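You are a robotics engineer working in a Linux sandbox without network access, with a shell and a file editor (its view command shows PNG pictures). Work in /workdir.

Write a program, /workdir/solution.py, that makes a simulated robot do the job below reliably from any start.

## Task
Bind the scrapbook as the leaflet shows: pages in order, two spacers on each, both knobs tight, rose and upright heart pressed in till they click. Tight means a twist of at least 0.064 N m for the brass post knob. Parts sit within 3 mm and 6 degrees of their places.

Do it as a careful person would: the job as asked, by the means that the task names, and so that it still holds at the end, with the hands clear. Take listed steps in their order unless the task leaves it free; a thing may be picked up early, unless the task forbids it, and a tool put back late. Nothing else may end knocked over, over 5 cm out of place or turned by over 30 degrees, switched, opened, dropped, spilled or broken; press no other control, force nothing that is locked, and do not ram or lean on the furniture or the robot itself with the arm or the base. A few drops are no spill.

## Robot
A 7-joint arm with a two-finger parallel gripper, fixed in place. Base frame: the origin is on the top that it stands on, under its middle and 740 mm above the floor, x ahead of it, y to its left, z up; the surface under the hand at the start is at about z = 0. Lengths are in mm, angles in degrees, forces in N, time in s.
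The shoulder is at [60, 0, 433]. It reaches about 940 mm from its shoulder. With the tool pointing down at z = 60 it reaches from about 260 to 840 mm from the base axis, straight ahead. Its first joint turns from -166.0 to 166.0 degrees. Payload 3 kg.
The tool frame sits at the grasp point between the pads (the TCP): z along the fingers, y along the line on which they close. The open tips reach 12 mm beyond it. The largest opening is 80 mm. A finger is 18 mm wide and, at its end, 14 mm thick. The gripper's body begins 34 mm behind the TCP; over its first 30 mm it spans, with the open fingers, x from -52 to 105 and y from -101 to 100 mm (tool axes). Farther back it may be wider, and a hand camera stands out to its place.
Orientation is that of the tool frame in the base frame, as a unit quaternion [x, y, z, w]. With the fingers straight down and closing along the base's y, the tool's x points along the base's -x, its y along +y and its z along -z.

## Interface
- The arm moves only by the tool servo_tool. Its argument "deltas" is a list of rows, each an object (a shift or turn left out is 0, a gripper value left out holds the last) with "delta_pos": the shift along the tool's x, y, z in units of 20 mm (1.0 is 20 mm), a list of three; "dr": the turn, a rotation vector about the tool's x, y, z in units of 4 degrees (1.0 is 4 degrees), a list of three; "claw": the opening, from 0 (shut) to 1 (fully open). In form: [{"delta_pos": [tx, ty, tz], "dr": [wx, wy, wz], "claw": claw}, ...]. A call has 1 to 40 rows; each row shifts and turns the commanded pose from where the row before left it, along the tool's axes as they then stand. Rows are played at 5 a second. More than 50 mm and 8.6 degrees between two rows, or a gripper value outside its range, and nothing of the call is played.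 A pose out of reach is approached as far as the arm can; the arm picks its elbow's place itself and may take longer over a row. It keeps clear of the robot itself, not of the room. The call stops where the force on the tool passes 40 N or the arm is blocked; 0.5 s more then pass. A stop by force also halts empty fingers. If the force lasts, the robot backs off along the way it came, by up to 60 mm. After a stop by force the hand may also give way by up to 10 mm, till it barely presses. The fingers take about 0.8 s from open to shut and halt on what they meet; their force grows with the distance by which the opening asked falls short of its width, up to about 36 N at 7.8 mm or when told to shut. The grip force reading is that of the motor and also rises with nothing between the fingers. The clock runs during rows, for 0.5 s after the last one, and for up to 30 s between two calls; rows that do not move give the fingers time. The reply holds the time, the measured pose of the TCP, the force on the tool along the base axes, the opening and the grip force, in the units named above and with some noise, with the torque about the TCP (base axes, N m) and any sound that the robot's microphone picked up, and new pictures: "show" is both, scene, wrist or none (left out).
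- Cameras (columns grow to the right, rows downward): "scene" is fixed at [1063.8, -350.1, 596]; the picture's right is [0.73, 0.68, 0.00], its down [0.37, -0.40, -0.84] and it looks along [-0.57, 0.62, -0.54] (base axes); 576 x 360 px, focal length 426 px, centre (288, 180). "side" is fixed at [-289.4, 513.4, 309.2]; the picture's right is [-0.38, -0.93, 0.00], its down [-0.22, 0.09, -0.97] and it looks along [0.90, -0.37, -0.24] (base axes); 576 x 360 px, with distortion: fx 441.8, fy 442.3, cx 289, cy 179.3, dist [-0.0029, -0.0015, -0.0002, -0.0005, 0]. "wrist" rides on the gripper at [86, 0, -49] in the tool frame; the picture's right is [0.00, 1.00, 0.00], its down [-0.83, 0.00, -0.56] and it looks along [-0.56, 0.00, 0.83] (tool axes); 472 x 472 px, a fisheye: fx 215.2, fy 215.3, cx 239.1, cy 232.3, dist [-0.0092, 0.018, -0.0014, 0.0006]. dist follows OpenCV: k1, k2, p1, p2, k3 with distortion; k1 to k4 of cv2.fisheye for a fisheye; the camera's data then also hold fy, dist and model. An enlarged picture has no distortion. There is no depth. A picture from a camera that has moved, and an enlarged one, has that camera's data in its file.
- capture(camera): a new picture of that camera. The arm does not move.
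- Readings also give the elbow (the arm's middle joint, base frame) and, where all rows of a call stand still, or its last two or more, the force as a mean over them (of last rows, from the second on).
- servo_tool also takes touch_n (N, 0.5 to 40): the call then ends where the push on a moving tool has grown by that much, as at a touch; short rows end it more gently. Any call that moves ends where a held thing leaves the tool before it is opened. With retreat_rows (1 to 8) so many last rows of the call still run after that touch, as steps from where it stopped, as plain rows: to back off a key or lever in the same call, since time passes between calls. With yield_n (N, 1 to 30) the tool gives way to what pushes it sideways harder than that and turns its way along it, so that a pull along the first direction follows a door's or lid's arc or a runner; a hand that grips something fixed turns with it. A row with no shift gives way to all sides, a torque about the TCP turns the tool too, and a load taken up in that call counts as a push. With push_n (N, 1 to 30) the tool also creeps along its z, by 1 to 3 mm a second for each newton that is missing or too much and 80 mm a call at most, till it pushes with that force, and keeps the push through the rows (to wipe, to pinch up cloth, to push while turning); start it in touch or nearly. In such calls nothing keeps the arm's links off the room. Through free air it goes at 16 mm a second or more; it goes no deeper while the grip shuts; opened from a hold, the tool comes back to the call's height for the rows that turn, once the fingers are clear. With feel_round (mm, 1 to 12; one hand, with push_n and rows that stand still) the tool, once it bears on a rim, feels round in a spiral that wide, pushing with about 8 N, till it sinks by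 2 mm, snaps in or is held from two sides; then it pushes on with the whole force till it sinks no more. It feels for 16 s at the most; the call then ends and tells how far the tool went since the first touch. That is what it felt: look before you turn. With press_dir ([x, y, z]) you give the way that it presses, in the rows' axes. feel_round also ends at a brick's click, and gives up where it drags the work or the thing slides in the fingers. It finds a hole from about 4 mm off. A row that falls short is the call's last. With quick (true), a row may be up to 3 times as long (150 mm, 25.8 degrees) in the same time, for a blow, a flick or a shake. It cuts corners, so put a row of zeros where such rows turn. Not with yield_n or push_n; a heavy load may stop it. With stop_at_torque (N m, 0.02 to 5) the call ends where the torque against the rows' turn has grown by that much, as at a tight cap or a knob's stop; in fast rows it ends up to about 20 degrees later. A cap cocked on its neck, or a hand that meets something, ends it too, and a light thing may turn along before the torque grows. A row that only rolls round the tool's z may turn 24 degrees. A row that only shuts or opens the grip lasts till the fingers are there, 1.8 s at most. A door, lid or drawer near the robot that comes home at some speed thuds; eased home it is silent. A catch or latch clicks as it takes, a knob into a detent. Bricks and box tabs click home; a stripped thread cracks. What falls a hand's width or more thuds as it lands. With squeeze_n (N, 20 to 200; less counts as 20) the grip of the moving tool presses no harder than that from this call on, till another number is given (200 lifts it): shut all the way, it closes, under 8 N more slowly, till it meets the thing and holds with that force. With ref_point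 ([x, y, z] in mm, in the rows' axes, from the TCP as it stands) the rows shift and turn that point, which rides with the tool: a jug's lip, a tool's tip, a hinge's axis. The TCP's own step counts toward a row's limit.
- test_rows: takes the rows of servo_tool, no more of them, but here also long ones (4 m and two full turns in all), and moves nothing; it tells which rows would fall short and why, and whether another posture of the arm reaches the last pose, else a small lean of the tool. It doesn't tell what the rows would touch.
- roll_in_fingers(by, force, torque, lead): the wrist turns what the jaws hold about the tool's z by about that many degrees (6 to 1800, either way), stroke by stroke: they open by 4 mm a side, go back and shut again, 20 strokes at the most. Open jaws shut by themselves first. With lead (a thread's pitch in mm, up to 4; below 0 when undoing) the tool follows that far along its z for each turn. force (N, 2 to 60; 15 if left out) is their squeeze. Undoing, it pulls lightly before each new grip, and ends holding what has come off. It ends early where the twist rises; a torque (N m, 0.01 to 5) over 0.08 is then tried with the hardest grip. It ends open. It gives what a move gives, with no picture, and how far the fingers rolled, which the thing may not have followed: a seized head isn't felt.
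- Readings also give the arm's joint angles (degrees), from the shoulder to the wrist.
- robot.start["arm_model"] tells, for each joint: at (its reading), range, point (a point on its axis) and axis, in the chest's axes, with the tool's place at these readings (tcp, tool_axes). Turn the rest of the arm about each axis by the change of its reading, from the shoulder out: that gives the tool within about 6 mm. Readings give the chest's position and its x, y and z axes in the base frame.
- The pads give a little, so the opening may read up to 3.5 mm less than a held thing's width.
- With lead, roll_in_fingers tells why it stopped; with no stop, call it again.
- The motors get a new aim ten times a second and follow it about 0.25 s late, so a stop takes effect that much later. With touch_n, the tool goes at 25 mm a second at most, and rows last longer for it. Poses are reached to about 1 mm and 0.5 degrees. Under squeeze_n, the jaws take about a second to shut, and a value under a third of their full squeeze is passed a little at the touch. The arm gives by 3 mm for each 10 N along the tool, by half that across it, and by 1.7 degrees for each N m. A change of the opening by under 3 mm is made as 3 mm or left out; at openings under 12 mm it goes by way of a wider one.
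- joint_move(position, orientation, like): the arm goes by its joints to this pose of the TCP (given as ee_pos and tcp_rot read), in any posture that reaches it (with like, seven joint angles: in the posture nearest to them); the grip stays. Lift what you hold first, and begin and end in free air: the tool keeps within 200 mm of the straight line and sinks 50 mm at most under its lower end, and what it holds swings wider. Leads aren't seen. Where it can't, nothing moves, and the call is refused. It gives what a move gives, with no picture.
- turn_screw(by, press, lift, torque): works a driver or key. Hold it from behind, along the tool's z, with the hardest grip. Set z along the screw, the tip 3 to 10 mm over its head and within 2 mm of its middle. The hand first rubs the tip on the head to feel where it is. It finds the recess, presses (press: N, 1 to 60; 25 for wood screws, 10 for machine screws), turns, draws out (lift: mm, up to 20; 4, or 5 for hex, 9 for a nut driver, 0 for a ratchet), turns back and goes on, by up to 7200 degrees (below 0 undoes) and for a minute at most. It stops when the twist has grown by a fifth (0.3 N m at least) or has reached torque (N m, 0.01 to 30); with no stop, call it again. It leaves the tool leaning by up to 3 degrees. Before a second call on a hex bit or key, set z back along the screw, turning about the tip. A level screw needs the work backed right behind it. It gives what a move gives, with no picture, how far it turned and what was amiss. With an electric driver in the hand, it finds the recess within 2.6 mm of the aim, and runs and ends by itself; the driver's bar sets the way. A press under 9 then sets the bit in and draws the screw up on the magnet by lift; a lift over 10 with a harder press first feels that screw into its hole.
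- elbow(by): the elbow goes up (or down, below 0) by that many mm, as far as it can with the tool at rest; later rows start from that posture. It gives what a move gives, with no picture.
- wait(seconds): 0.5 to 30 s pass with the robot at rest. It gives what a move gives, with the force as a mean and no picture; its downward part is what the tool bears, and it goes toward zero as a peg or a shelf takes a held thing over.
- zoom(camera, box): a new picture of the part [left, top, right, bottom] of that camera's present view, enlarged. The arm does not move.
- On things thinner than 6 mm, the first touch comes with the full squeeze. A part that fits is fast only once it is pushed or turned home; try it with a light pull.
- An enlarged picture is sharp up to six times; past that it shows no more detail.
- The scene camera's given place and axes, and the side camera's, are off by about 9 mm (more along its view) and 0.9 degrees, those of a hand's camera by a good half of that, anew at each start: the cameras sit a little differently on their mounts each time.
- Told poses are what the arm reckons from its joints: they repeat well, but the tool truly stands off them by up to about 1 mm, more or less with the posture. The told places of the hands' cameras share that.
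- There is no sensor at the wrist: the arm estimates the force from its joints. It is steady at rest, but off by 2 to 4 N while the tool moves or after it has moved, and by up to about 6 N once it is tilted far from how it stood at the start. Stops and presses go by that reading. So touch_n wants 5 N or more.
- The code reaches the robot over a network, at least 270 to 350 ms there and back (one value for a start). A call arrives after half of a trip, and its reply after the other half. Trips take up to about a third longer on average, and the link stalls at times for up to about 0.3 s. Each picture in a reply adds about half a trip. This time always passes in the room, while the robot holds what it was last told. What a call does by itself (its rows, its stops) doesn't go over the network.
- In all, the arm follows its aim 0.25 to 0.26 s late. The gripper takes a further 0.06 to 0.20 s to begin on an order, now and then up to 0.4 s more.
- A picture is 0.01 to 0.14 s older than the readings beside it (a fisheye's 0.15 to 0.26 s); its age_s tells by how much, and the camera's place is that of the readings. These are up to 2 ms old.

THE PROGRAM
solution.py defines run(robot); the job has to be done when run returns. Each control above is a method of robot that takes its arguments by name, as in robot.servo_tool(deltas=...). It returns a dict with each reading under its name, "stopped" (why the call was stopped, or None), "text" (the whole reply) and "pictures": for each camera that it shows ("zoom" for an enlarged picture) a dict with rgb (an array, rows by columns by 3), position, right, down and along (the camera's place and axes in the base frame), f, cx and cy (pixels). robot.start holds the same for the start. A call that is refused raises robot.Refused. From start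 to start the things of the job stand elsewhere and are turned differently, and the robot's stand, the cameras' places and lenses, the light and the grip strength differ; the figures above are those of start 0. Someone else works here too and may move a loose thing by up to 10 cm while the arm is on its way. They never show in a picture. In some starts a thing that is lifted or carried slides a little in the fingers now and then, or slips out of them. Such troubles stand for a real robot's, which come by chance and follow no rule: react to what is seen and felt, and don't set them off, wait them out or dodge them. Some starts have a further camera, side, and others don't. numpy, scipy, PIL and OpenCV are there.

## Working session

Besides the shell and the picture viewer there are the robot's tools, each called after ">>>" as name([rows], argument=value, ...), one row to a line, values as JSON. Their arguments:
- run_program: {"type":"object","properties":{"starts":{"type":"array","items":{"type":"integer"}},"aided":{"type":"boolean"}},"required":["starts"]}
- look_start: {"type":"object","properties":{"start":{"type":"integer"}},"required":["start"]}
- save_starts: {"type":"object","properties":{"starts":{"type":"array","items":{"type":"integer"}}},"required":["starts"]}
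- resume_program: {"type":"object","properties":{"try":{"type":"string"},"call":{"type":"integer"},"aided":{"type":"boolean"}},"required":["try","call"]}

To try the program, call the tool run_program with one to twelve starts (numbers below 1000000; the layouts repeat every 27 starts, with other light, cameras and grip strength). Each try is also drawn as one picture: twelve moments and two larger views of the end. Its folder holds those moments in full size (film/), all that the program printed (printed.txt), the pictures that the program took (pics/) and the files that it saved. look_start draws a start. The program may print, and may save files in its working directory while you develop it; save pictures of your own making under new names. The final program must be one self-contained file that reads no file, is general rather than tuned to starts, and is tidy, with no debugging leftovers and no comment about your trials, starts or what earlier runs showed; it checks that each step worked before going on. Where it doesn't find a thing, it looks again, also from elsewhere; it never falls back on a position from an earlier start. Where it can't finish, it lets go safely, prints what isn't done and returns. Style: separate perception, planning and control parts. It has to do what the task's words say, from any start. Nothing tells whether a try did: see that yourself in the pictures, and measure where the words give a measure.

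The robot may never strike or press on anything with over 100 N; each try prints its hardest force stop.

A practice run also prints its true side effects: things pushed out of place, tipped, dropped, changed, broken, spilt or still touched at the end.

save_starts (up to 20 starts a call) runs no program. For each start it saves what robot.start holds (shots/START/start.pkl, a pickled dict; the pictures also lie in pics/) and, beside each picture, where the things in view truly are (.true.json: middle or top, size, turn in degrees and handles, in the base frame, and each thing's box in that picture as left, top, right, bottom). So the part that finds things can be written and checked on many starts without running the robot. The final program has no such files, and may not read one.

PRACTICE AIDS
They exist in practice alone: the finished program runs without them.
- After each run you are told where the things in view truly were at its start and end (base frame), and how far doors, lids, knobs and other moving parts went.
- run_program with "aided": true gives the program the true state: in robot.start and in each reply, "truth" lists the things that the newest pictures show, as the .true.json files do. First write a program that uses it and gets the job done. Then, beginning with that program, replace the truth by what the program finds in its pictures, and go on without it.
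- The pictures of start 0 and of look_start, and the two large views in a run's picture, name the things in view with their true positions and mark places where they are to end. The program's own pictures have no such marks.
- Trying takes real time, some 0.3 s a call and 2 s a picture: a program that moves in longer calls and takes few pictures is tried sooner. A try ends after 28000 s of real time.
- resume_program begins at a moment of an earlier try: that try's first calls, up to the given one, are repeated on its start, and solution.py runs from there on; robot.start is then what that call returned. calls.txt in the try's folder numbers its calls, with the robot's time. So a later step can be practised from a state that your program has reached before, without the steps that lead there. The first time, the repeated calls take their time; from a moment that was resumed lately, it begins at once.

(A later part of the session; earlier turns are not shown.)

>>> run_program(starts=[133,113,112,126,130,114,118,121,132,110,131,129])

```text
start 133: the program ran to its end; ended at 37 s after 29 calls; force stops 0; side effects: none; picture: runs/027_start133/film.png
truly, at the start (base frame, mm): pink album page middle [261.0, -214.0, 16.0], turned -90.0 degrees; pearl spacer middle [-36.0, -289.0, 4.0], turned -62.0 degrees; pearl spacer middle [51.0, -329.0, 7.0], turned -92.0 degrees; green album page middle [60.0, -742.0, 16.0], turned 178.0 degrees; pearl spacer middle [261.0, -382.0, 15.0], turned -111.0 degrees; pearl spacer middle [339.0, -283.0, 7.0], turned 93.0 degrees; yellow album page middle [133.0, -214.0, 16.0], turned -90.0 degrees; pearl spacer middle [162.0, -370.0, 15.0], turned -159.0 degrees; pearl spacer middle [216.0, -318.0, 15.0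], turned -10.0 degrees; blue album page middle [339.0, -789.0, 15.0], turned 81.0 degrees; pearl spacer middle [250.0, -345.0, 15.0], turned 147.0 degrees; pearl spacer middle [339.0, -179.0, 4.0], turned 89.0 degrees; front cover middle [271.0, -470.0, 17.0], turned -90.0 degrees; brass post knob middle [102.0, -583.0, 19.0], turned -174.0 degrees; brass post knob middle [25.0, -591.0, 8.0], turned -17.0 degrees; red paper rose middle [211.0, -592.0, 23.0], turned -19.0 degrees
truly, at the end (base frame, mm): pink album page middle [261.0, -214.0, 16.0], turned -90.0 degrees; pearl spacer middle [-36.0, -289.0, 4.0], turned -62.0 degrees; pearl spacer middle [51.0, -329.0, 7.0], turned -92.0 degrees; green album page middle [60.0, -742.0, 16.0], turned 178.0 degrees; pearl spacer middle [261.0, -382.0, 15.0], turned -111.0 degrees; pearl spacer middle [339.0, -283.0, 7.0], turned 93.0 degrees; yellow album page middle [133.0, -214.0, 16.0], turned -90.0 degrees; pearl spacer middle [162.0, -370.0, 15.0], turned -159.0 degrees; pearl spacer middle [216.0, -318.0, 15.0], turned -10.0 degrees; blue album page middle [339.0, -789.0, 15.0], turned 81.0 degrees; pearl spacer middle [250.0, -345.0, 15.0], turned 147.0 degrees; pearl spacer middle [339.0, -179.0, 4.0], turned 89.0 degrees; front cover middle [271.0, -470.0, 17.0], turned -90.0 degrees; brass post knob middle [102.0, -583.0, 19.0], turned -174.0 degrees; brass post knob middle [25.0, -591.0, 8.0], turned -17.0 degrees; red paper rose middle [211.0, -592.0, 23.0], turned -19.0 degrees
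book [144.8, -422.7, 11.0] t0.0 y-89.9 calls 29 ['pin', 'gre', 'yel', 'blu', 'fro', 'spa', 'spa', 'spa', 'ros', 'spa', 'kno', 'kno', 'spa', 'spa', 'kno', 'spa', 'spa']

start 113: the program ran to its end; ended at 45 s after 29 calls; force stops 0; side effects: none; picture: runs/027_start113/film.png
truly, at the start (base frame, mm): pink album page middle [803.0, -388.0, 16.0], turned -162.0 degrees; pearl spacer middle [566.0, -111.0, 4.0], turned -50.0 degrees; pearl spacer middle [407.0, -136.0, 4.0], turned -32.0 degrees; green album page middle [215.0, -163.0, 16.0], turned -43.0 degrees; pearl spacer middle [594.0, -406.0, 15.0], turned -70.0 degrees; pearl spacer middle [666.0, -416.0, 15.0], turned 156.0 degrees; yellow album page middle [794.0, -233.0, 16.0], turned -75.0 degrees; pearl spacer middle [617.0, -238.0, 15.0], turned 175.0 degrees; pearl spacer middle [604.0, -277.0, 15.0], turned -24.0 degrees; blue album page middle [154.0, -437.0, 15.0], turned -48.0 degrees; pearl spacer middle [700.0, -300.0, 15.0], turned 98.0 degrees; pearl spacer middle [697.0, -361.0, 15.0], turned -19.0 degrees; front cover middle [480.0, -371.0, 17.0], turned -180.0 degrees; brass post knob middle [374.0, -198.0, 19.0], turned -149.0 degrees; brass post knob middle [367.0, -272.0, 19.0], turned 76.0 degrees; red paper rose middle [351.0, -325.0, 28.0], turned 180.0 degrees
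truly, at the end (base frame, mm): pink album page middle [803.0, -388.0, 16.0], turned -162.0 degrees; pearl spacer middle [566.0, -111.0, 4.0], turned -50.0 degrees; pearl spacer middle [407.0, -136.0, 4.0], turned -32.0 degrees; green album page middle [215.0, -163.0, 16.0], turned -43.0 degrees; pearl spacer middle [594.0, -406.0, 15.0], turned -70.0 degrees; pearl spacer middle [666.0, -416.0, 15.0], turned 156.0 degrees; yellow album page middle [794.0, -233.0, 16.0], turned -75.0 degrees; pearl spacer middle [617.0, -238.0, 15.0], turned 175.0 degrees; pearl spacer middle [604.0, -277.0, 15.0], turned -24.0 degrees; blue album page middle [154.0, -437.0, 15.0], turned -48.0 degrees; pearl spacer middle [700.0, -300.0, 15.0], turned 98.0 degrees; pearl spacer middle [697.0, -361.0, 15.0], turned -19.0 degrees; front cover middle [480.0, -371.0, 17.0], turned -180.0 degrees; brass post knob middle [374.0, -198.0, 19.0], turned -149.0 degrees; brass post knob middle [367.0, -272.0, 19.0], turned 76.0 degrees; red paper rose middle [351.0, -325.0, 28.0], turned 180.0 degrees
book [527.2, -244.5, 11.2] t0.0 y-180.0 calls 29 ['pin', 'gre', 'yel', 'blu', 'fro', 'spa', 'ros', 'spa', 'kno', 'kno', 'spa', 'spa', 'kno', 'kno', 'spa', 'spa', 'spa', 'spa']

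start 112: the program ran to its end; ended at 42 s after 29 calls; force stops 0; side effects: none; picture: runs/027_start112/film.png
truly, at the start (base frame, mm): pink album page middle [314.0, 311.0, 16.0], turned 0.0 degrees; pearl spacer middle [419.0, 73.0, 4.0], turned 104.0 degrees; pearl spacer middle [545.0, 63.0, 4.0], turned -49.0 degrees; green album page middle [868.0, 142.0, 16.0], turned -1.0 degrees; pearl spacer middle [413.0, 232.0, 15.0], turned -67.0 degrees; pearl spacer middle [661.0, 224.0, 15.0], turned 129.0 degrees; yellow album page middle [314.0, 183.0, 16.0], turned 0.0 degrees; pearl spacer middle [449.0, 340.0, 15.0], turned 26.0 degrees; pearl spacer middle [447.0, 203.0, 15.0], turned 22.0 degrees; blue album page middle [831.0, 320.0, 16.0], turned -83.0 degrees; pearl spacer middle [280.0, 408.0, 4.0], turned 111.0 degrees; pearl spacer middle [329.0, 398.0, 4.0], turned -44.0 degrees; front cover middle [570.0, 321.0, 17.0], turned 0.0 degrees; brass post knob middle [698.0, 155.0, 19.0], turned 0.0 degrees; brass post knob middle [698.0, 210.0, 19.0], turned 0.0 degrees; red paper rose middle [699.0, 275.0, 28.0], turned 0.0 degrees
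truly, at the end (base frame, mm): pink album page middle [314.0, 311.0, 16.0], turned 0.0 degrees; pearl spacer middle [419.0, 73.0, 4.0], turned 104.0 degrees; pearl spacer middle [545.0, 63.0, 4.0], turned -49.0 degrees; green album page middle [868.0, 142.0, 16.0], turned -1.0 degrees; pearl spacer middle [413.0, 232.0, 15.0], turned -67.0 degrees; pearl spacer middle [661.0, 224.0, 15.0], turned 129.0 degrees; yellow album page middle [314.0, 183.0, 16.0], turned 0.0 degrees; pearl spacer middle [449.0, 340.0, 15.0], turned 26.0 degrees; pearl spacer middle [447.0, 203.0, 15.0], turned 22.0 degrees; blue album page middle [831.0, 320.0, 16.0], turned -83.0 degrees; pearl spacer middle [280.0, 408.0, 4.0], turned 111.0 degrees; pearl spacer middle [329.0, 398.0, 4.0], turned -44.0 degrees; front cover middle [570.0, 321.0, 17.0], turned 0.0 degrees; brass post knob middle [698.0, 155.0, 19.0], turned 0.0 degrees; brass post knob middle [698.0, 210.0, 19.0], turned 0.0 degrees; red paper rose middle [699.0, 275.0, 28.0], turned 0.0 degrees
book [522.3, 195.3, 10.8] t0.0 y0.0 calls 29 ['pin', 'gre', 'yel', 'blu', 'fro', 'kno', 'kno', 'ros', 'spa', 'spa', 'spa', 'kno', 'spa', 'spa', 'spa', 'spa', 'spa']

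start 126: the program ran to its end; ended at 39 s after 29 calls; force stops 0; side effects: none; picture: runs/027_start126/film.png
truly, at the start (base frame, mm): pink album page middle [366.0, -200.0, 16.0], turned -112.0 degrees; pearl spacer middle [107.0, -281.0, 4.0], turned 125.0 degrees; pearl spacer middle [115.0, -570.0, 4.0], turned 171.0 degrees; green album page middle [207.0, -793.0, 16.0], turned -175.0 degrees; pearl spacer middle [438.0, -322.0, 7.0], turned -102.0 degrees; pearl spacer middle [311.0, -340.0, 15.0], turned -132.0 degrees; yellow album page middle [233.0, -214.0, 16.0], turned -90.0 degrees; pearl spacer middle [260.0, -320.0, 15.0], turned 25.0 degrees; pearl spacer middle [364.0, -329.0, 15.0], turned 4.0 degrees; blue album page middle [362.0, -772.0, 16.0], turned -90.0 degrees; pearl spacer middle [427.0, -384.0, 15.0], turned 59.0 degrees; pearl spacer middle [370.0, -364.0, 15.0], turned -90.0 degrees; front cover middle [371.0, -470.0, 17.0], turned -90.0 degrees; brass post knob middle [180.0, -597.0, 19.0], turned 19.0 degrees; brass post knob middle [260.0, -598.0, 19.0], turned -90.0 degrees; red paper rose middle [326.0, -598.0, 28.0], turned -90.0 degrees
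truly, at the end (base frame, mm): pink album page middle [366.0, -200.0, 16.0], turned -112.0 degrees; pearl spacer middle [107.0, -281.0, 4.0], turned 125.0 degrees; pearl spacer middle [115.0, -570.0, 4.0], turned 171.0 degrees; green album page middle [207.0, -793.0, 16.0], turned -175.0 degrees; pearl spacer middle [438.0, -322.0, 7.0], turned -102.0 degrees; pearl spacer middle [311.0, -340.0, 15.0], turned -132.0 degrees; yellow album page middle [233.0, -214.0, 16.0], turned -90.0 degrees; pearl spacer middle [260.0, -320.0, 15.0], turned 25.0 degrees; pearl spacer middle [364.0, -329.0, 15.0], turned 4.0 degrees; blue album page middle [362.0, -772.0, 16.0], turned -90.0 degrees; pearl spacer middle [427.0, -384.0, 15.0], turned 59.0 degrees; pearl spacer middle [370.0, -364.0, 15.0], turned -90.0 degrees; front cover middle [371.0, -470.0, 17.0], turned -90.0 degrees; brass post knob middle [180.0, -597.0, 19.0], turned 19.0 degrees; brass post knob middle [260.0, -598.0, 19.0], turned -90.0 degrees; red paper rose middle [326.0, -598.0, 28.0], turned -90.0 degrees
book [245.5, -422.1, 11.1] t0.0 y-89.9 calls 29 ['pin', 'gre', 'yel', 'blu', 'fro', 'kno', 'spa', 'kno', 'ros', 'spa', 'spa', 'spa', 'spa', 'kno', 'spa', 'spa', 'spa']

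start 130: the program ran to its end; ended at 41 s after 29 calls; force stops 0; side effects: none; picture: runs/027_start130/film.png
truly, at the start (base frame, mm): pink album page middle [311.0, -214.0, 16.0], turned -90.0 degrees; pearl spacer middle [53.0, -358.0, 4.0], turned 70.0 degrees; pearl spacer middle [122.0, -536.0, 15.0], turned -113.0 degrees; green album page middle [174.0, -811.0, 16.0], turned -158.0 degrees; pearl spacer middle [311.0, -557.0, 15.0], turned 43.0 degrees; pearl spacer middle [334.0, -376.0, 15.0], turned -49.0 degrees; yellow album page middle [183.0, -214.0, 16.0], turned -90.0 degrees; pearl spacer middle [389.0, -368.0, 7.0], turned -91.0 degrees; pearl spacer middle [237.0, -381.0, 15.0], turned 89.0 degrees; blue album page middle [333.0, -735.0, 16.0], turned 70.0 degrees; pearl spacer middle [342.0, -339.0, 15.0], turned 122.0 degrees; pearl spacer middle [379.0, -263.0, 15.0], turned -112.0 degrees; front cover middle [321.0, -470.0, 17.0], turned -90.0 degrees; brass post knob middle [155.0, -598.0, 19.0], turned -90.0 degrees; brass post knob middle [193.0, -571.0, 19.0], turned 17.0 degrees; red paper rose middle [276.0, -598.0, 28.0], turned -90.0 degrees
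truly, at the end (base frame, mm): pink album page middle [311.0, -214.0, 16.0], turned -90.0 degrees; pearl spacer middle [53.0, -358.0, 4.0], turned 70.0 degrees; pearl spacer middle [122.0, -536.0, 15.0], turned -113.0 degrees; green album page middle [174.0, -811.0, 16.0], turned -158.0 degrees; pearl spacer middle [311.0, -557.0, 15.0], turned 43.0 degrees; pearl spacer middle [334.0, -376.0, 15.0], turned -49.0 degrees; yellow album page middle [183.0, -214.0, 16.0], turned -90.0 degrees; pearl spacer middle [389.0, -368.0, 7.0], turned -91.0 degrees; pearl spacer middle [237.0, -381.0, 15.0], turned 89.0 degrees; blue album page middle [333.0, -735.0, 16.0], turned 70.0 degrees; pearl spacer middle [342.0, -339.0, 15.0], turned 122.0 degrees; pearl spacer middle [379.0, -263.0, 15.0], turned -112.0 degrees; front cover middle [321.0, -470.0, 17.0], turned -90.0 degrees; brass post knob middle [155.0, -598.0, 19.0], turned -90.0 degrees; brass post knob middle [193.0, -571.0, 19.0], turned 17.0 degrees; red paper rose middle [276.0, -598.0, 28.0], turned -90.0 degrees
book [195.7, -423.1, 11.0] t0.0 y-90.1 calls 29 ['pin', 'gre', 'yel', 'blu', 'fro', 'kno', 'ros', 'spa', 'kno', 'spa', 'spa', 'spa', 'spa', 'spa', 'kno', 'spa', 'spa']

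start 114: the program ran to its end; ended at 40 s after 29 calls; force stops 0; side effects: none; picture: runs/027_start114/film.png
truly, at the start (base frame, mm): pink album page middle [-5.0, 339.0, 16.0], turned 55.0 degrees; pearl spacer middle [264.0, 281.0, 15.0], turned 99.0 degrees; pearl spacer middle [341.0, 312.0, 4.0], turned 126.0 degrees; green album page middle [531.0, 494.0, 12.0], turned 36.0 degrees; pearl spacer middle [131.0, 453.0, 15.0], turned -44.0 degrees; pearl spacer middle [76.0, 440.0, 15.0], turned 174.0 degrees; yellow album page middle [163.0, 281.0, 16.0], turned 45.0 degrees; pearl spacer middle [193.0, 415.0, 15.0], turned 80.0 degrees; pearl spacer middle [84.0, 306.0, 15.0], turned 139.0 degrees; blue album page middle [445.0, 698.0, 16.0], turned 18.0 degrees; pearl spacer middle [158.0, 373.0, 15.0], turned 81.0 degrees; pearl spacer middle [172.0, 484.0, 15.0], turned 45.0 degrees; front cover middle [247.0, 559.0, 17.0], turned 45.0 degrees; brass post knob middle [446.0, 542.0, 19.0], turned -22.0 degrees; brass post knob middle [403.0, 583.0, 19.0], turned -9.0 degrees; red paper rose middle [370.0, 618.0, 28.0], turned 45.0 degrees
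truly, at the end (base frame, mm): pink album page middle [-5.0, 339.0, 16.0], turned 55.0 degrees; pearl spacer middle [264.0, 281.0, 15.0], turned 99.0 degrees; pearl spacer middle [341.0, 312.0, 4.0], turned 126.0 degrees; green album page middle [531.0, 494.0, 12.0], turned 36.0 degrees; pearl spacer middle [131.0, 453.0, 15.0], turned -44.0 degrees; pearl spacer middle [76.0, 440.0, 15.0], turned 174.0 degrees; yellow album page middle [163.0, 281.0, 16.0], turned 45.0 degrees; pearl spacer middle [193.0, 415.0, 15.0], turned 80.0 degrees; pearl spacer middle [84.0, 306.0, 15.0], turned 139.0 degrees; blue album page middle [445.0, 698.0, 16.0], turned 18.0 degrees; pearl spacer middle [158.0, 373.0, 15.0], turned 81.0 degrees; pearl spacer middle [172.0, 484.0, 15.0], turned 45.0 degrees; front cover middle [247.0, 559.0, 17.0], turned 45.0 degrees; brass post knob middle [446.0, 542.0, 19.0], turned -22.0 degrees; brass post knob middle [403.0, 583.0, 19.0], turned -9.0 degrees; red paper rose middle [370.0, 618.0, 28.0], turned 45.0 degrees
book [302.3, 436.8, 11.1] t0.0 y44.7 calls 29 ['pin', 'gre', 'yel', 'blu', 'fro', 'kno', 'kno', 'spa', 'ros', 'spa', 'spa', 'spa', 'spa', 'spa', 'spa', 'kno', 'spa']

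start 118: the program ran to its end; ended at 40 s after 29 calls; force stops 0; side effects: none; picture: runs/027_start118/film.png
truly, at the start (base frame, mm): pink album page middle [255.0, 372.0, 16.0], turned 174.0 degrees; pearl spacer middle [454.0, 41.0, 4.0], turned -144.0 degrees; pearl spacer middle [626.0, 59.0, 4.0], turned 31.0 degrees; green album page middle [877.0, 120.0, 16.0], turned -87.0 degrees; pearl spacer middle [418.0, 220.0, 15.0], turned 0.0 degrees; pearl spacer middle [350.0, 355.0, 15.0], turned 99.0 degrees; yellow album page middle [314.0, 183.0, 16.0], turned 0.0 degrees; pearl spacer middle [466.0, 314.0, 15.0], turned 82.0 degrees; pearl spacer middle [378.0, 317.0, 15.0], turned -102.0 degrees; blue album page middle [823.0, 323.0, 16.0], turned -138.0 degrees; pearl spacer middle [297.0, 282.0, 15.0], turned -10.0 degrees; pearl spacer middle [665.0, 390.0, 7.0], turned -174.0 degrees; front cover middle [570.0, 321.0, 17.0], turned 0.0 degrees; brass post knob middle [698.0, 155.0, 19.0], turned 0.0 degrees; brass post knob middle [698.0, 210.0, 19.0], turned 0.0 degrees; red paper rose middle [699.0, 275.0, 28.0], turned 0.0 degrees
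truly, at the end (base frame, mm): pink album page middle [255.0, 372.0, 16.0], turned 174.0 degrees; pearl spacer middle [454.0, 41.0, 4.0], turned -144.0 degrees; pearl spacer middle [626.0, 59.0, 4.0], turned 31.0 degrees; green album page middle [877.0, 120.0, 16.0], turned -87.0 degrees; pearl spacer middle [418.0, 220.0, 15.0], turned 0.0 degrees; pearl spacer middle [350.0, 355.0, 15.0], turned 99.0 degrees; yellow album page middle [314.0, 183.0, 16.0], turned 0.0 degrees; pearl spacer middle [466.0, 314.0, 15.0], turned 82.0 degrees; pearl spacer middle [378.0, 317.0, 15.0], turned -102.0 degrees; blue album page middle [823.0, 323.0, 16.0], turned -138.0 degrees; pearl spacer middle [297.0, 282.0, 15.0], turned -10.0 degrees; pearl spacer middle [665.0, 390.0, 7.0], turned -174.0 degrees; front cover middle [570.0, 321.0, 17.0], turned 0.0 degrees; brass post knob middle [698.0, 155.0, 19.0], turned 0.0 degrees; brass post knob middle [698.0, 210.0, 19.0], turned 0.0 degrees; red paper rose middle [699.0, 275.0, 28.0], turned 0.0 degrees
book [521.7, 193.8, 11.0] t0.0 y-0.1 calls 29 ['pin', 'gre', 'yel', 'blu', 'fro', 'kno', 'kno', 'ros', 'spa', 'spa', 'spa', 'spa', 'spa', 'spa', 'spa', 'spa', 'kno']

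start 121: the program ran to its end; ended at 43 s after 29 calls; force stops 0; side effects: none; picture: runs/027_start121/film.png
truly, at the start (base frame, mm): pink album page middle [155.0, 396.0, 16.0], turned 42.0 degrees; pearl spacer middle [421.0, 169.0, 15.0], turned 105.0 degrees; pearl spacer middle [519.0, 123.0, 4.0], turned 84.0 degrees; green album page middle [788.0, 152.0, 15.0], turned 157.0 degrees; pearl spacer middle [306.0, 315.0, 15.0], turned 13.0 degrees; pearl spacer middle [340.0, 422.0, 15.0], turned -108.0 degrees; yellow album page middle [214.0, 233.0, 16.0], turned 0.0 degrees; pearl spacer middle [372.0, 423.0, 15.0], turned 0.0 degrees; pearl spacer middle [442.0, 323.0, 15.0], turned -100.0 degrees; blue album page middle [747.0, 397.0, 16.0], turned 175.0 degrees; pearl spacer middle [363.0, 291.0, 15.0], turned -104.0 degrees; pearl spacer middle [324.0, 272.0, 15.0], turned 60.0 degrees; front cover middle [472.0, 395.0, 17.0], turned 0.0 degrees; brass post knob middle [726.0, 317.0, 19.0], turned 135.0 degrees; brass post knob middle [598.0, 260.0, 19.0], turned 0.0 degrees; red paper rose middle [599.0, 325.0, 28.0], turned 0.0 degrees
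truly, at the end (base frame, mm): pink album page middle [155.0, 396.0, 16.0], turned 42.0 degrees; pearl spacer middle [421.0, 169.0, 15.0], turned 105.0 degrees; pearl spacer middle [519.0, 123.0, 4.0], turned 84.0 degrees; green album page middle [788.0, 152.0, 15.0], turned 157.0 degrees; pearl spacer middle [306.0, 315.0, 15.0], turned 13.0 degrees; pearl spacer middle [340.0, 422.0, 15.0], turned -108.0 degrees; yellow album page middle [214.0, 233.0, 16.0], turned 0.0 degrees; pearl spacer middle [372.0, 423.0, 15.0], turned 0.0 degrees; pearl spacer middle [442.0, 323.0, 15.0], turned -100.0 degrees; blue album page middle [747.0, 397.0, 16.0], turned 175.0 degrees; pearl spacer middle [363.0, 291.0, 15.0], turned -104.0 degrees; pearl spacer middle [324.0, 272.0, 15.0], turned 60.0 degrees; front cover middle [472.0, 395.0, 17.0], turned 0.0 degrees; brass post knob middle [726.0, 317.0, 19.0], turned 135.0 degrees; brass post knob middle [598.0, 260.0, 19.0], turned 0.0 degrees; red paper rose middle [599.0, 325.0, 28.0], turned 0.0 degrees
book [422.1, 245.2, 11.2] t0.0 y0.3 calls 29 ['pin', 'gre', 'yel', 'blu', 'fro', 'kno', 'spa', 'spa', 'spa', 'kno', 'spa', 'ros', 'spa', 'spa', 'kno', 'spa', 'spa', 'kno']

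start 132: the program ran to its end; ended at 40 s after 29 calls; force stops 0; side effects: none; picture: runs/027_start132/film.png
truly, at the start (base frame, mm): pink album page middle [264.0, 261.0, 16.0], turned 0.0 degrees; pearl spacer middle [523.0, 50.0, 4.0], turned 11.0 degrees; pearl spacer middle [378.0, 10.0, 4.0], turned -1.0 degrees; green album page middle [852.0, 86.0, 16.0], turned 147.0 degrees; pearl spacer middle [373.0, 295.0, 15.0], turned -167.0 degrees; pearl spacer middle [426.0, 204.0, 15.0], turned -178.0 degrees; yellow album page middle [264.0, 133.0, 16.0], turned 0.0 degrees; pearl spacer middle [368.0, 220.0, 15.0], turned 0.0 degrees; pearl spacer middle [424.0, 326.0, 15.0], turned -27.0 degrees; blue album page middle [834.0, 270.0, 16.0], turned 108.0 degrees; pearl spacer middle [269.0, 329.0, 15.0], turned 71.0 degrees; pearl spacer middle [381.0, 136.0, 15.0], turned 134.0 degrees; front cover middle [520.0, 271.0, 17.0], turned 0.0 degrees; brass post knob middle [722.0, 210.0, 19.0], turned -73.0 degrees; brass post knob middle [648.0, 160.0, 19.0], turned 0.0 degrees; red paper rose middle [629.0, 209.0, 23.0], turned 159.0 degrees
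truly, at the end (base frame, mm): pink album page middle [264.0, 261.0, 16.0], turned 0.0 degrees; pearl spacer middle [523.0, 50.0, 4.0], turned 11.0 degrees; pearl spacer middle [378.0, 10.0, 4.0], turned -1.0 degrees; green album page middle [852.0, 86.0, 16.0], turned 147.0 degrees; pearl spacer middle [373.0, 295.0, 15.0], turned -167.0 degrees; pearl spacer middle [426.0, 204.0, 15.0], turned -178.0 degrees; yellow album page middle [264.0, 133.0, 16.0], turned 0.0 degrees; pearl spacer middle [368.0, 220.0, 15.0], turned 0.0 degrees; pearl spacer middle [424.0, 326.0, 15.0], turned -27.0 degrees; blue album page middle [834.0, 270.0, 16.0], turned 108.0 degrees; pearl spacer middle [269.0, 329.0, 15.0], turned 71.0 degrees; pearl spacer middle [381.0, 136.0, 15.0], turned 134.0 degrees; front cover middle [520.0, 271.0, 17.0], turned 0.0 degrees; brass post knob middle [722.0, 210.0, 19.0], turned -73.0 degrees; brass post knob middle [648.0, 160.0, 19.0], turned 0.0 degrees; red paper rose middle [629.0, 209.0, 23.0], turned 159.0 degrees
book [472.2, 145.5, 11.3] t0.0 y0.1 calls 29 ['pin', 'gre', 'yel', 'blu', 'fro', 'spa', 'kno', 'kno', 'spa', 'ros', 'spa', 'spa', 'spa', 'spa', 'spa', 'kno', 'kno', 'spa', 'spa']

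start 110: the program ran to its end; ended at 44 s after 29 calls; force stops 0; side effects: none; picture: runs/027_start110/film.png
truly, at the start (base frame, mm): pink album page middle [845.0, 308.0, 16.0], turned -124.0 degrees; pearl spacer middle [407.0, 190.0, 8.0], turned 167.0 degrees; pearl spacer middle [451.0, 272.0, 4.0], turned 46.0 degrees; green album page middle [319.0, 21.0, 16.0], turned -21.0 degrees; pearl spacer middle [638.0, 256.0, 15.0], turned -135.0 degrees; pearl spacer middle [605.0, 223.0, 15.0], turned -135.0 degrees; yellow album page middle [685.0, 356.0, 16.0], turned -135.0 degrees; pearl spacer middle [673.0, 220.0, 15.0], turned -135.0 degrees; pearl spacer middle [733.0, 213.0, 15.0], turned 160.0 degrees; blue album page middle [389.0, -193.0, 16.0], turned 75.0 degrees; pearl spacer middle [696.0, 161.0, 15.0], turned -85.0 degrees; pearl spacer middle [750.0, 151.0, 15.0], turned -29.0 degrees; front cover middle [602.0, 77.0, 17.0], turned -135.0 degrees; brass post knob middle [398.0, 118.0, 19.0], turned -92.0 degrees; brass post knob middle [433.0, 65.0, 19.0], turned -135.0 degrees; red paper rose middle [479.0, 18.0, 28.0], turned -135.0 degrees
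truly, at the end (base frame, mm): pink album page middle [845.0, 308.0, 16.0], turned -124.0 degrees; pearl spacer middle [407.0, 190.0, 8.0], turned 167.0 degrees; pearl spacer middle [451.0, 272.0, 4.0], turned 46.0 degrees; green album page middle [319.0, 21.0, 16.0], turned -21.0 degrees; pearl spacer middle [638.0, 256.0, 15.0], turned -135.0 degrees; pearl spacer middle [605.0, 223.0, 15.0], turned -135.0 degrees; yellow album page middle [685.0, 356.0, 16.0], turned -135.0 degrees; pearl spacer middle [673.0, 220.0, 15.0], turned -135.0 degrees; pearl spacer middle [733.0, 213.0, 15.0], turned 160.0 degrees; blue album page middle [389.0, -193.0, 16.0], turned 75.0 degrees; pearl spacer middle [696.0, 161.0, 15.0], turned -85.0 degrees; pearl spacer middle [750.0, 151.0, 15.0], turned -29.0 degrees; front cover middle [602.0, 77.0, 17.0], turned -135.0 degrees; brass post knob middle [398.0, 118.0, 19.0], turned -92.0 degrees; brass post knob middle [433.0, 65.0, 19.0], turned -135.0 degrees; red paper rose middle [479.0, 18.0, 28.0], turned -135.0 degrees
book [546.3, 200.6, 11.2] t0.0 y-135.2 calls 29 ['pin', 'gre', 'yel', 'blu', 'fro', 'kno', 'ros', 'kno', 'spa', 'spa', 'spa', 'kno', 'spa', 'spa', 'spa', 'spa', 'spa']

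start 131: the program ran to its end; ended at 40 s after 29 calls; force stops 0; side effects: none; picture: runs/027_start131/film.png
truly, at the start (base frame, mm): pink album page middle [219.0, 325.0, 16.0], turned 104.0 degrees; pearl spacer middle [374.0, 90.0, 15.0], turned 95.0 degrees; pearl spacer middle [410.0, 89.0, 15.0], turned -163.0 degrees; green album page middle [783.0, 84.0, 16.0], turned 68.0 degrees; pearl spacer middle [368.0, 170.0, 15.0], turned 0.0 degrees; pearl spacer middle [414.0, 170.0, 15.0], turned 0.0 degrees; yellow album page middle [264.0, 133.0, 16.0], turned 0.0 degrees; pearl spacer middle [364.0, 309.0, 15.0], turned 8.0 degrees; pearl spacer middle [322.0, 340.0, 4.0], turned -7.0 degrees; blue album page middle [765.0, 287.0, 16.0], turned -164.0 degrees; pearl spacer middle [417.0, 252.0, 15.0], turned -2.0 degrees; pearl spacer middle [423.0, 326.0, 15.0], turned -140.0 degrees; front cover middle [520.0, 271.0, 17.0], turned 0.0 degrees; brass post knob middle [648.0, 105.0, 19.0], turned 0.0 degrees; brass post knob middle [648.0, 160.0, 19.0], turned 0.0 degrees; red paper rose middle [649.0, 225.0, 28.0], turned 0.0 degrees
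truly, at the end (base frame, mm): pink album page middle [219.0, 325.0, 16.0], turned 104.0 degrees; pearl spacer middle [374.0, 90.0, 15.0], turned 95.0 degrees; pearl spacer middle [410.0, 89.0, 15.0], turned -163.0 degrees; green album page middle [783.0, 84.0, 16.0], turned 68.0 degrees; pearl spacer middle [368.0, 170.0, 15.0], turned 0.0 degrees; pearl spacer middle [414.0, 170.0, 15.0], turned 0.0 degrees; yellow album page middle [264.0, 133.0, 16.0], turned 0.0 degrees; pearl spacer middle [364.0, 309.0, 15.0], turned 8.0 degrees; pearl spacer middle [322.0, 340.0, 4.0], turned -7.0 degrees; blue album page middle [765.0, 287.0, 16.0], turned -164.0 degrees; pearl spacer middle [417.0, 252.0, 15.0], turned -2.0 degrees; pearl spacer middle [423.0, 326.0, 15.0], turned -140.0 degrees; front cover middle [520.0, 271.0, 17.0], turned 0.0 degrees; brass post knob middle [648.0, 105.0, 19.0], turned 0.0 degrees; brass post knob middle [648.0, 160.0, 19.0], turned 0.0 degrees; red paper rose middle [649.0, 225.0, 28.0], turned 0.0 degrees
book [470.9, 144.9, 11.0] t0.0 y-0.2 calls 29 ['pin', 'gre', 'yel', 'blu', 'fro', 'spa', 'kno', 'kno', 'ros', 'spa', 'spa', 'spa', 'spa', 'spa', 'spa', 'spa', 'kno']

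start 129: the program ran to its end; ended at 39 s after 29 calls; force stops 0; side effects: none; picture: runs/027_start129/film.png
truly, at the start (base frame, mm): pink album page middle [243.0, 222.0, 16.0], turned -98.0 degrees; pearl spacer middle [356.0, -119.0, 4.0], turned -94.0 degrees; pearl spacer middle [446.0, 13.0, 15.0], turned -54.0 degrees; green album page middle [799.0, 108.0, 16.0], turned -2.0 degrees; pearl spacer middle [324.0, 288.0, 4.0], turned -61.0 degrees; pearl spacer middle [387.0, 279.0, 15.0], turned -15.0 degrees; yellow album page middle [264.0, 83.0, 16.0], turned 0.0 degrees; pearl spacer middle [387.0, 106.0, 15.0], turned -76.0 degrees; pearl spacer middle [608.0, 219.0, 15.0], turned -54.0 degrees; blue album page middle [842.0, 251.0, 16.0], turned -158.0 degrees; pearl spacer middle [425.0, 96.0, 15.0], turned 25.0 degrees; pearl spacer middle [414.0, 220.0, 15.0], turned 0.0 degrees; front cover middle [520.0, 221.0, 17.0], turned 0.0 degrees; brass post knob middle [648.0, 55.0, 19.0], turned 0.0 degrees; brass post knob middle [648.0, 110.0, 19.0], turned 0.0 degrees; red paper rose middle [667.0, 171.0, 22.0], turned -124.0 degrees
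truly, at the end (base frame, mm): pink album page middle [243.0, 222.0, 16.0], turned -98.0 degrees; pearl spacer middle [356.0, -119.0, 4.0], turned -94.0 degrees; pearl spacer middle [446.0, 13.0, 15.0], turned -54.0 degrees; green album page middle [799.0, 108.0, 16.0], turned -2.0 degrees; pearl spacer middle [324.0, 288.0, 4.0], turned -61.0 degrees; pearl spacer middle [387.0, 279.0, 15.0], turned -15.0 degrees; yellow album page middle [264.0, 83.0, 16.0], turned 0.0 degrees; pearl spacer middle [387.0, 106.0, 15.0], turned -76.0 degrees; pearl spacer middle [608.0, 219.0, 15.0], turned -54.0 degrees; blue album page middle [842.0, 251.0, 16.0], turned -158.0 degrees; pearl spacer middle [425.0, 96.0, 15.0], turned 25.0 degrees; pearl spacer middle [414.0, 220.0, 15.0], turned 0.0 degrees; front cover middle [520.0, 221.0, 17.0], turned 0.0 degrees; brass post knob middle [648.0, 55.0, 19.0], turned 0.0 degrees; brass post knob middle [648.0, 110.0, 19.0], turned 0.0 degrees; red paper rose middle [667.0, 171.0, 22.0], turned -124.0 degrees
book [471.1, 95.3, 11.1] t0.0 y-0.0 calls 29 ['pin', 'gre', 'yel', 'blu', 'fro', 'spa', 'ros', 'spa', 'kno', 'spa', 'kno', 'spa', 'spa', 'spa', 'spa', 'kno', 'spa']
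```

```bash
cd /workdir; cat runs/0[12]*/log.txt | grep -o "stopped[^;]*" | sed 's/[0-9.]\+/N/g' | cut -c1-150 | sort | uniq -c | sort -rn | head -20; grep -c "^> unwind" runs/02[0-6]*/log.txt | tr '\n' ' '; echo; awk 'length>105{print FILENAME": "FNR": "length}' src/*.py
```

```text
    177 stopped in row N: the force on the tool changed by as much as was asked
     36 stopped: the twist at the wrist rose to the torque asked for
     13 stopped in row N: the held thing left the tool
      7 stopped in row N: it sank and bears again, or is held from two sides
      6 stopped in row N: the force on the tool passed its limit at N N (the readings are from after the stop)
      3 stopped in row N: the arm was blocked (hand on something outside)
      2 stopped: the arm was blocked (hand on something outside)
      2 stopped: the arm was blocked
      2 stopped in row N: the arm was blocked
      1 stopped: the force on the tool passed its limit at N N (the readings are from after the stop)
runs/020_start10/log.txt:5 runs/020_start11/log.txt:4 runs/020_start17/log.txt:0 runs/020_start19/log.txt:0 runs/021_start1/log.txt:0 runs/021_start13/log.txt:0 runs/021_start14/log.txt:0 runs/021_start15/log.txt:0 runs/021_start16/log.txt:0 runs/021_start17/log.txt:0 runs/021_start18/log.txt:0 runs/021_start4/log.txt:0 runs/021_start5/log.txt:0 runs/021_start6/log.txt:0 runs/021_start7/log.txt:0 runs/021_start8/log.txt:0 runs/022_start10/log.txt:0 runs/022_start11/log.txt:0 runs/022_start12/log.txt:0 runs/022_start19/log.txt:0 runs/023_start10/log.txt:0 runs/023_start11/log.txt:0 runs/023_start13/log.txt:0 runs/023_start17/log.txt:0 runs/024_start35/log.txt:0 runs/024_start37/log.txt:0 runs/024_start38/log.txt:0 runs/024_start40/log.txt:0 runs/025_start20/log.txt:0 runs/025_start21/log.txt:0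 runs/025_start22/log.txt:0 runs/025_start64/log.txt:0 runs/026_start23/log.txt:1 runs/026_start24/log.txt:0 runs/026_start25/log.txt:0 runs/026_start26/log.txt:0 
src/e_find.py: 88: 110
src/e_find.py: 108: 106
src/e_find.py: 157: 109
src/e_find.py: 449: 107
src/f_plan.py: 39: 108
src/f_plan.py: 174: 106
src/f_plan.py: 195: 106
src/f_plan.py: 248: 108
src/f_plan.py: 258: 106
src/f_plan.py: 294: 107
src/h_job.py: 107: 108
src/h_job.py: 136: 109
src/h_job.py: 171: 106
src/h_job.py: 232: 106
src/h_job.py: 389: 110
src/h_job.py: 404: 106
```

```bash
cd /workdir; for r in runs/02[4-6]*; do echo "$r: $(grep -c '^  #' $r/log.txt) calls, $(grep '^  #' $r/log.txt | tail -1 | grep -o ' t[0-9.]*' | head -1), w $(grep '^  #' $r/log.txt | tail -1 | grep -o ' w[0-9]* ' | head -1); put_downs $(grep -c '^> put_down' $r/log.txt); surveys $(grep -c '^> survey' $r/log.txt)"; grep '^!!' $r/log.txt | cut -c1-130 | head -8; done
```

```text
runs/024_start35: 857 calls,  t1490.9, w  w2998 ; put_downs 3; surveys 2
!! The scrapbook is bound.
runs/024_start37: 1109 calls,  t1962.6, w  w3431 ; put_downs 16; surveys 3
!! heart: no heart was found
!! Stopped: too many tries. Not done: heart, rose.
runs/024_start38: 838 calls,  t1433.7, w  w2762 ; put_downs 3; surveys 2
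!! The scrapbook is bound.
runs/024_start40: 961 calls,  t1685.4, w  w3402 ; put_downs 3; surveys 3
!! lower spacer on the blue page: stopped in row 7: the held thing left the tool; the commanded pose is now the measured one
!! upper knob: the knob was not lifted
!! The scrapbook is bound.
runs/025_start20: 783 calls,  t1407.2, w  w2878 ; put_downs 2; surveys 3
!! blue page: stopped in row 4: the held thing left the tool; the commanded pose is now the measured one
!! The scrapbook is bound.
runs/025_start21: 839 calls,  t1550.0, w  w3087 ; put_downs 0; surveys 4
!! upper spacer on the blue page: no spacer was found
!! lower knob: the knob is not where it was
!! The scrapbook is bound.
runs/025_start22: 809 calls,  t1479.4, w  w3011 ; put_downs 2; surveys 3
!! lower spacer on the pink page: the spacer is not where it was
!! The scrapbook is bound.
runs/025_start64: 825 calls,  t1459.8, w  w3068 ; put_downs 4; surveys 2
!! The scrapbook is bound.
runs/026_start23: 745 calls,  t1281.7, w  w3650 ; put_downs 1; surveys 1
!! The scrapbook is bound.
runs/026_start24: 793 calls,  t1383.0, w  w3807 ; put_downs 2; surveys 2
!! upper knob: stopped in row 5: the held thing left the tool; the commanded pose is now the measured one
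!! The scrapbook is bound.
runs/026_start25: 28 calls,  t67.4, w  w119 ; put_downs 0; surveys 0
!! Stopped: the book was not found. Not done: pink page, upper spacer on the pink page, lower spacer on the pink page, green page,
runs/026_start26: 27 calls,  t, w  w68 ; put_downs 0; surveys 1
```

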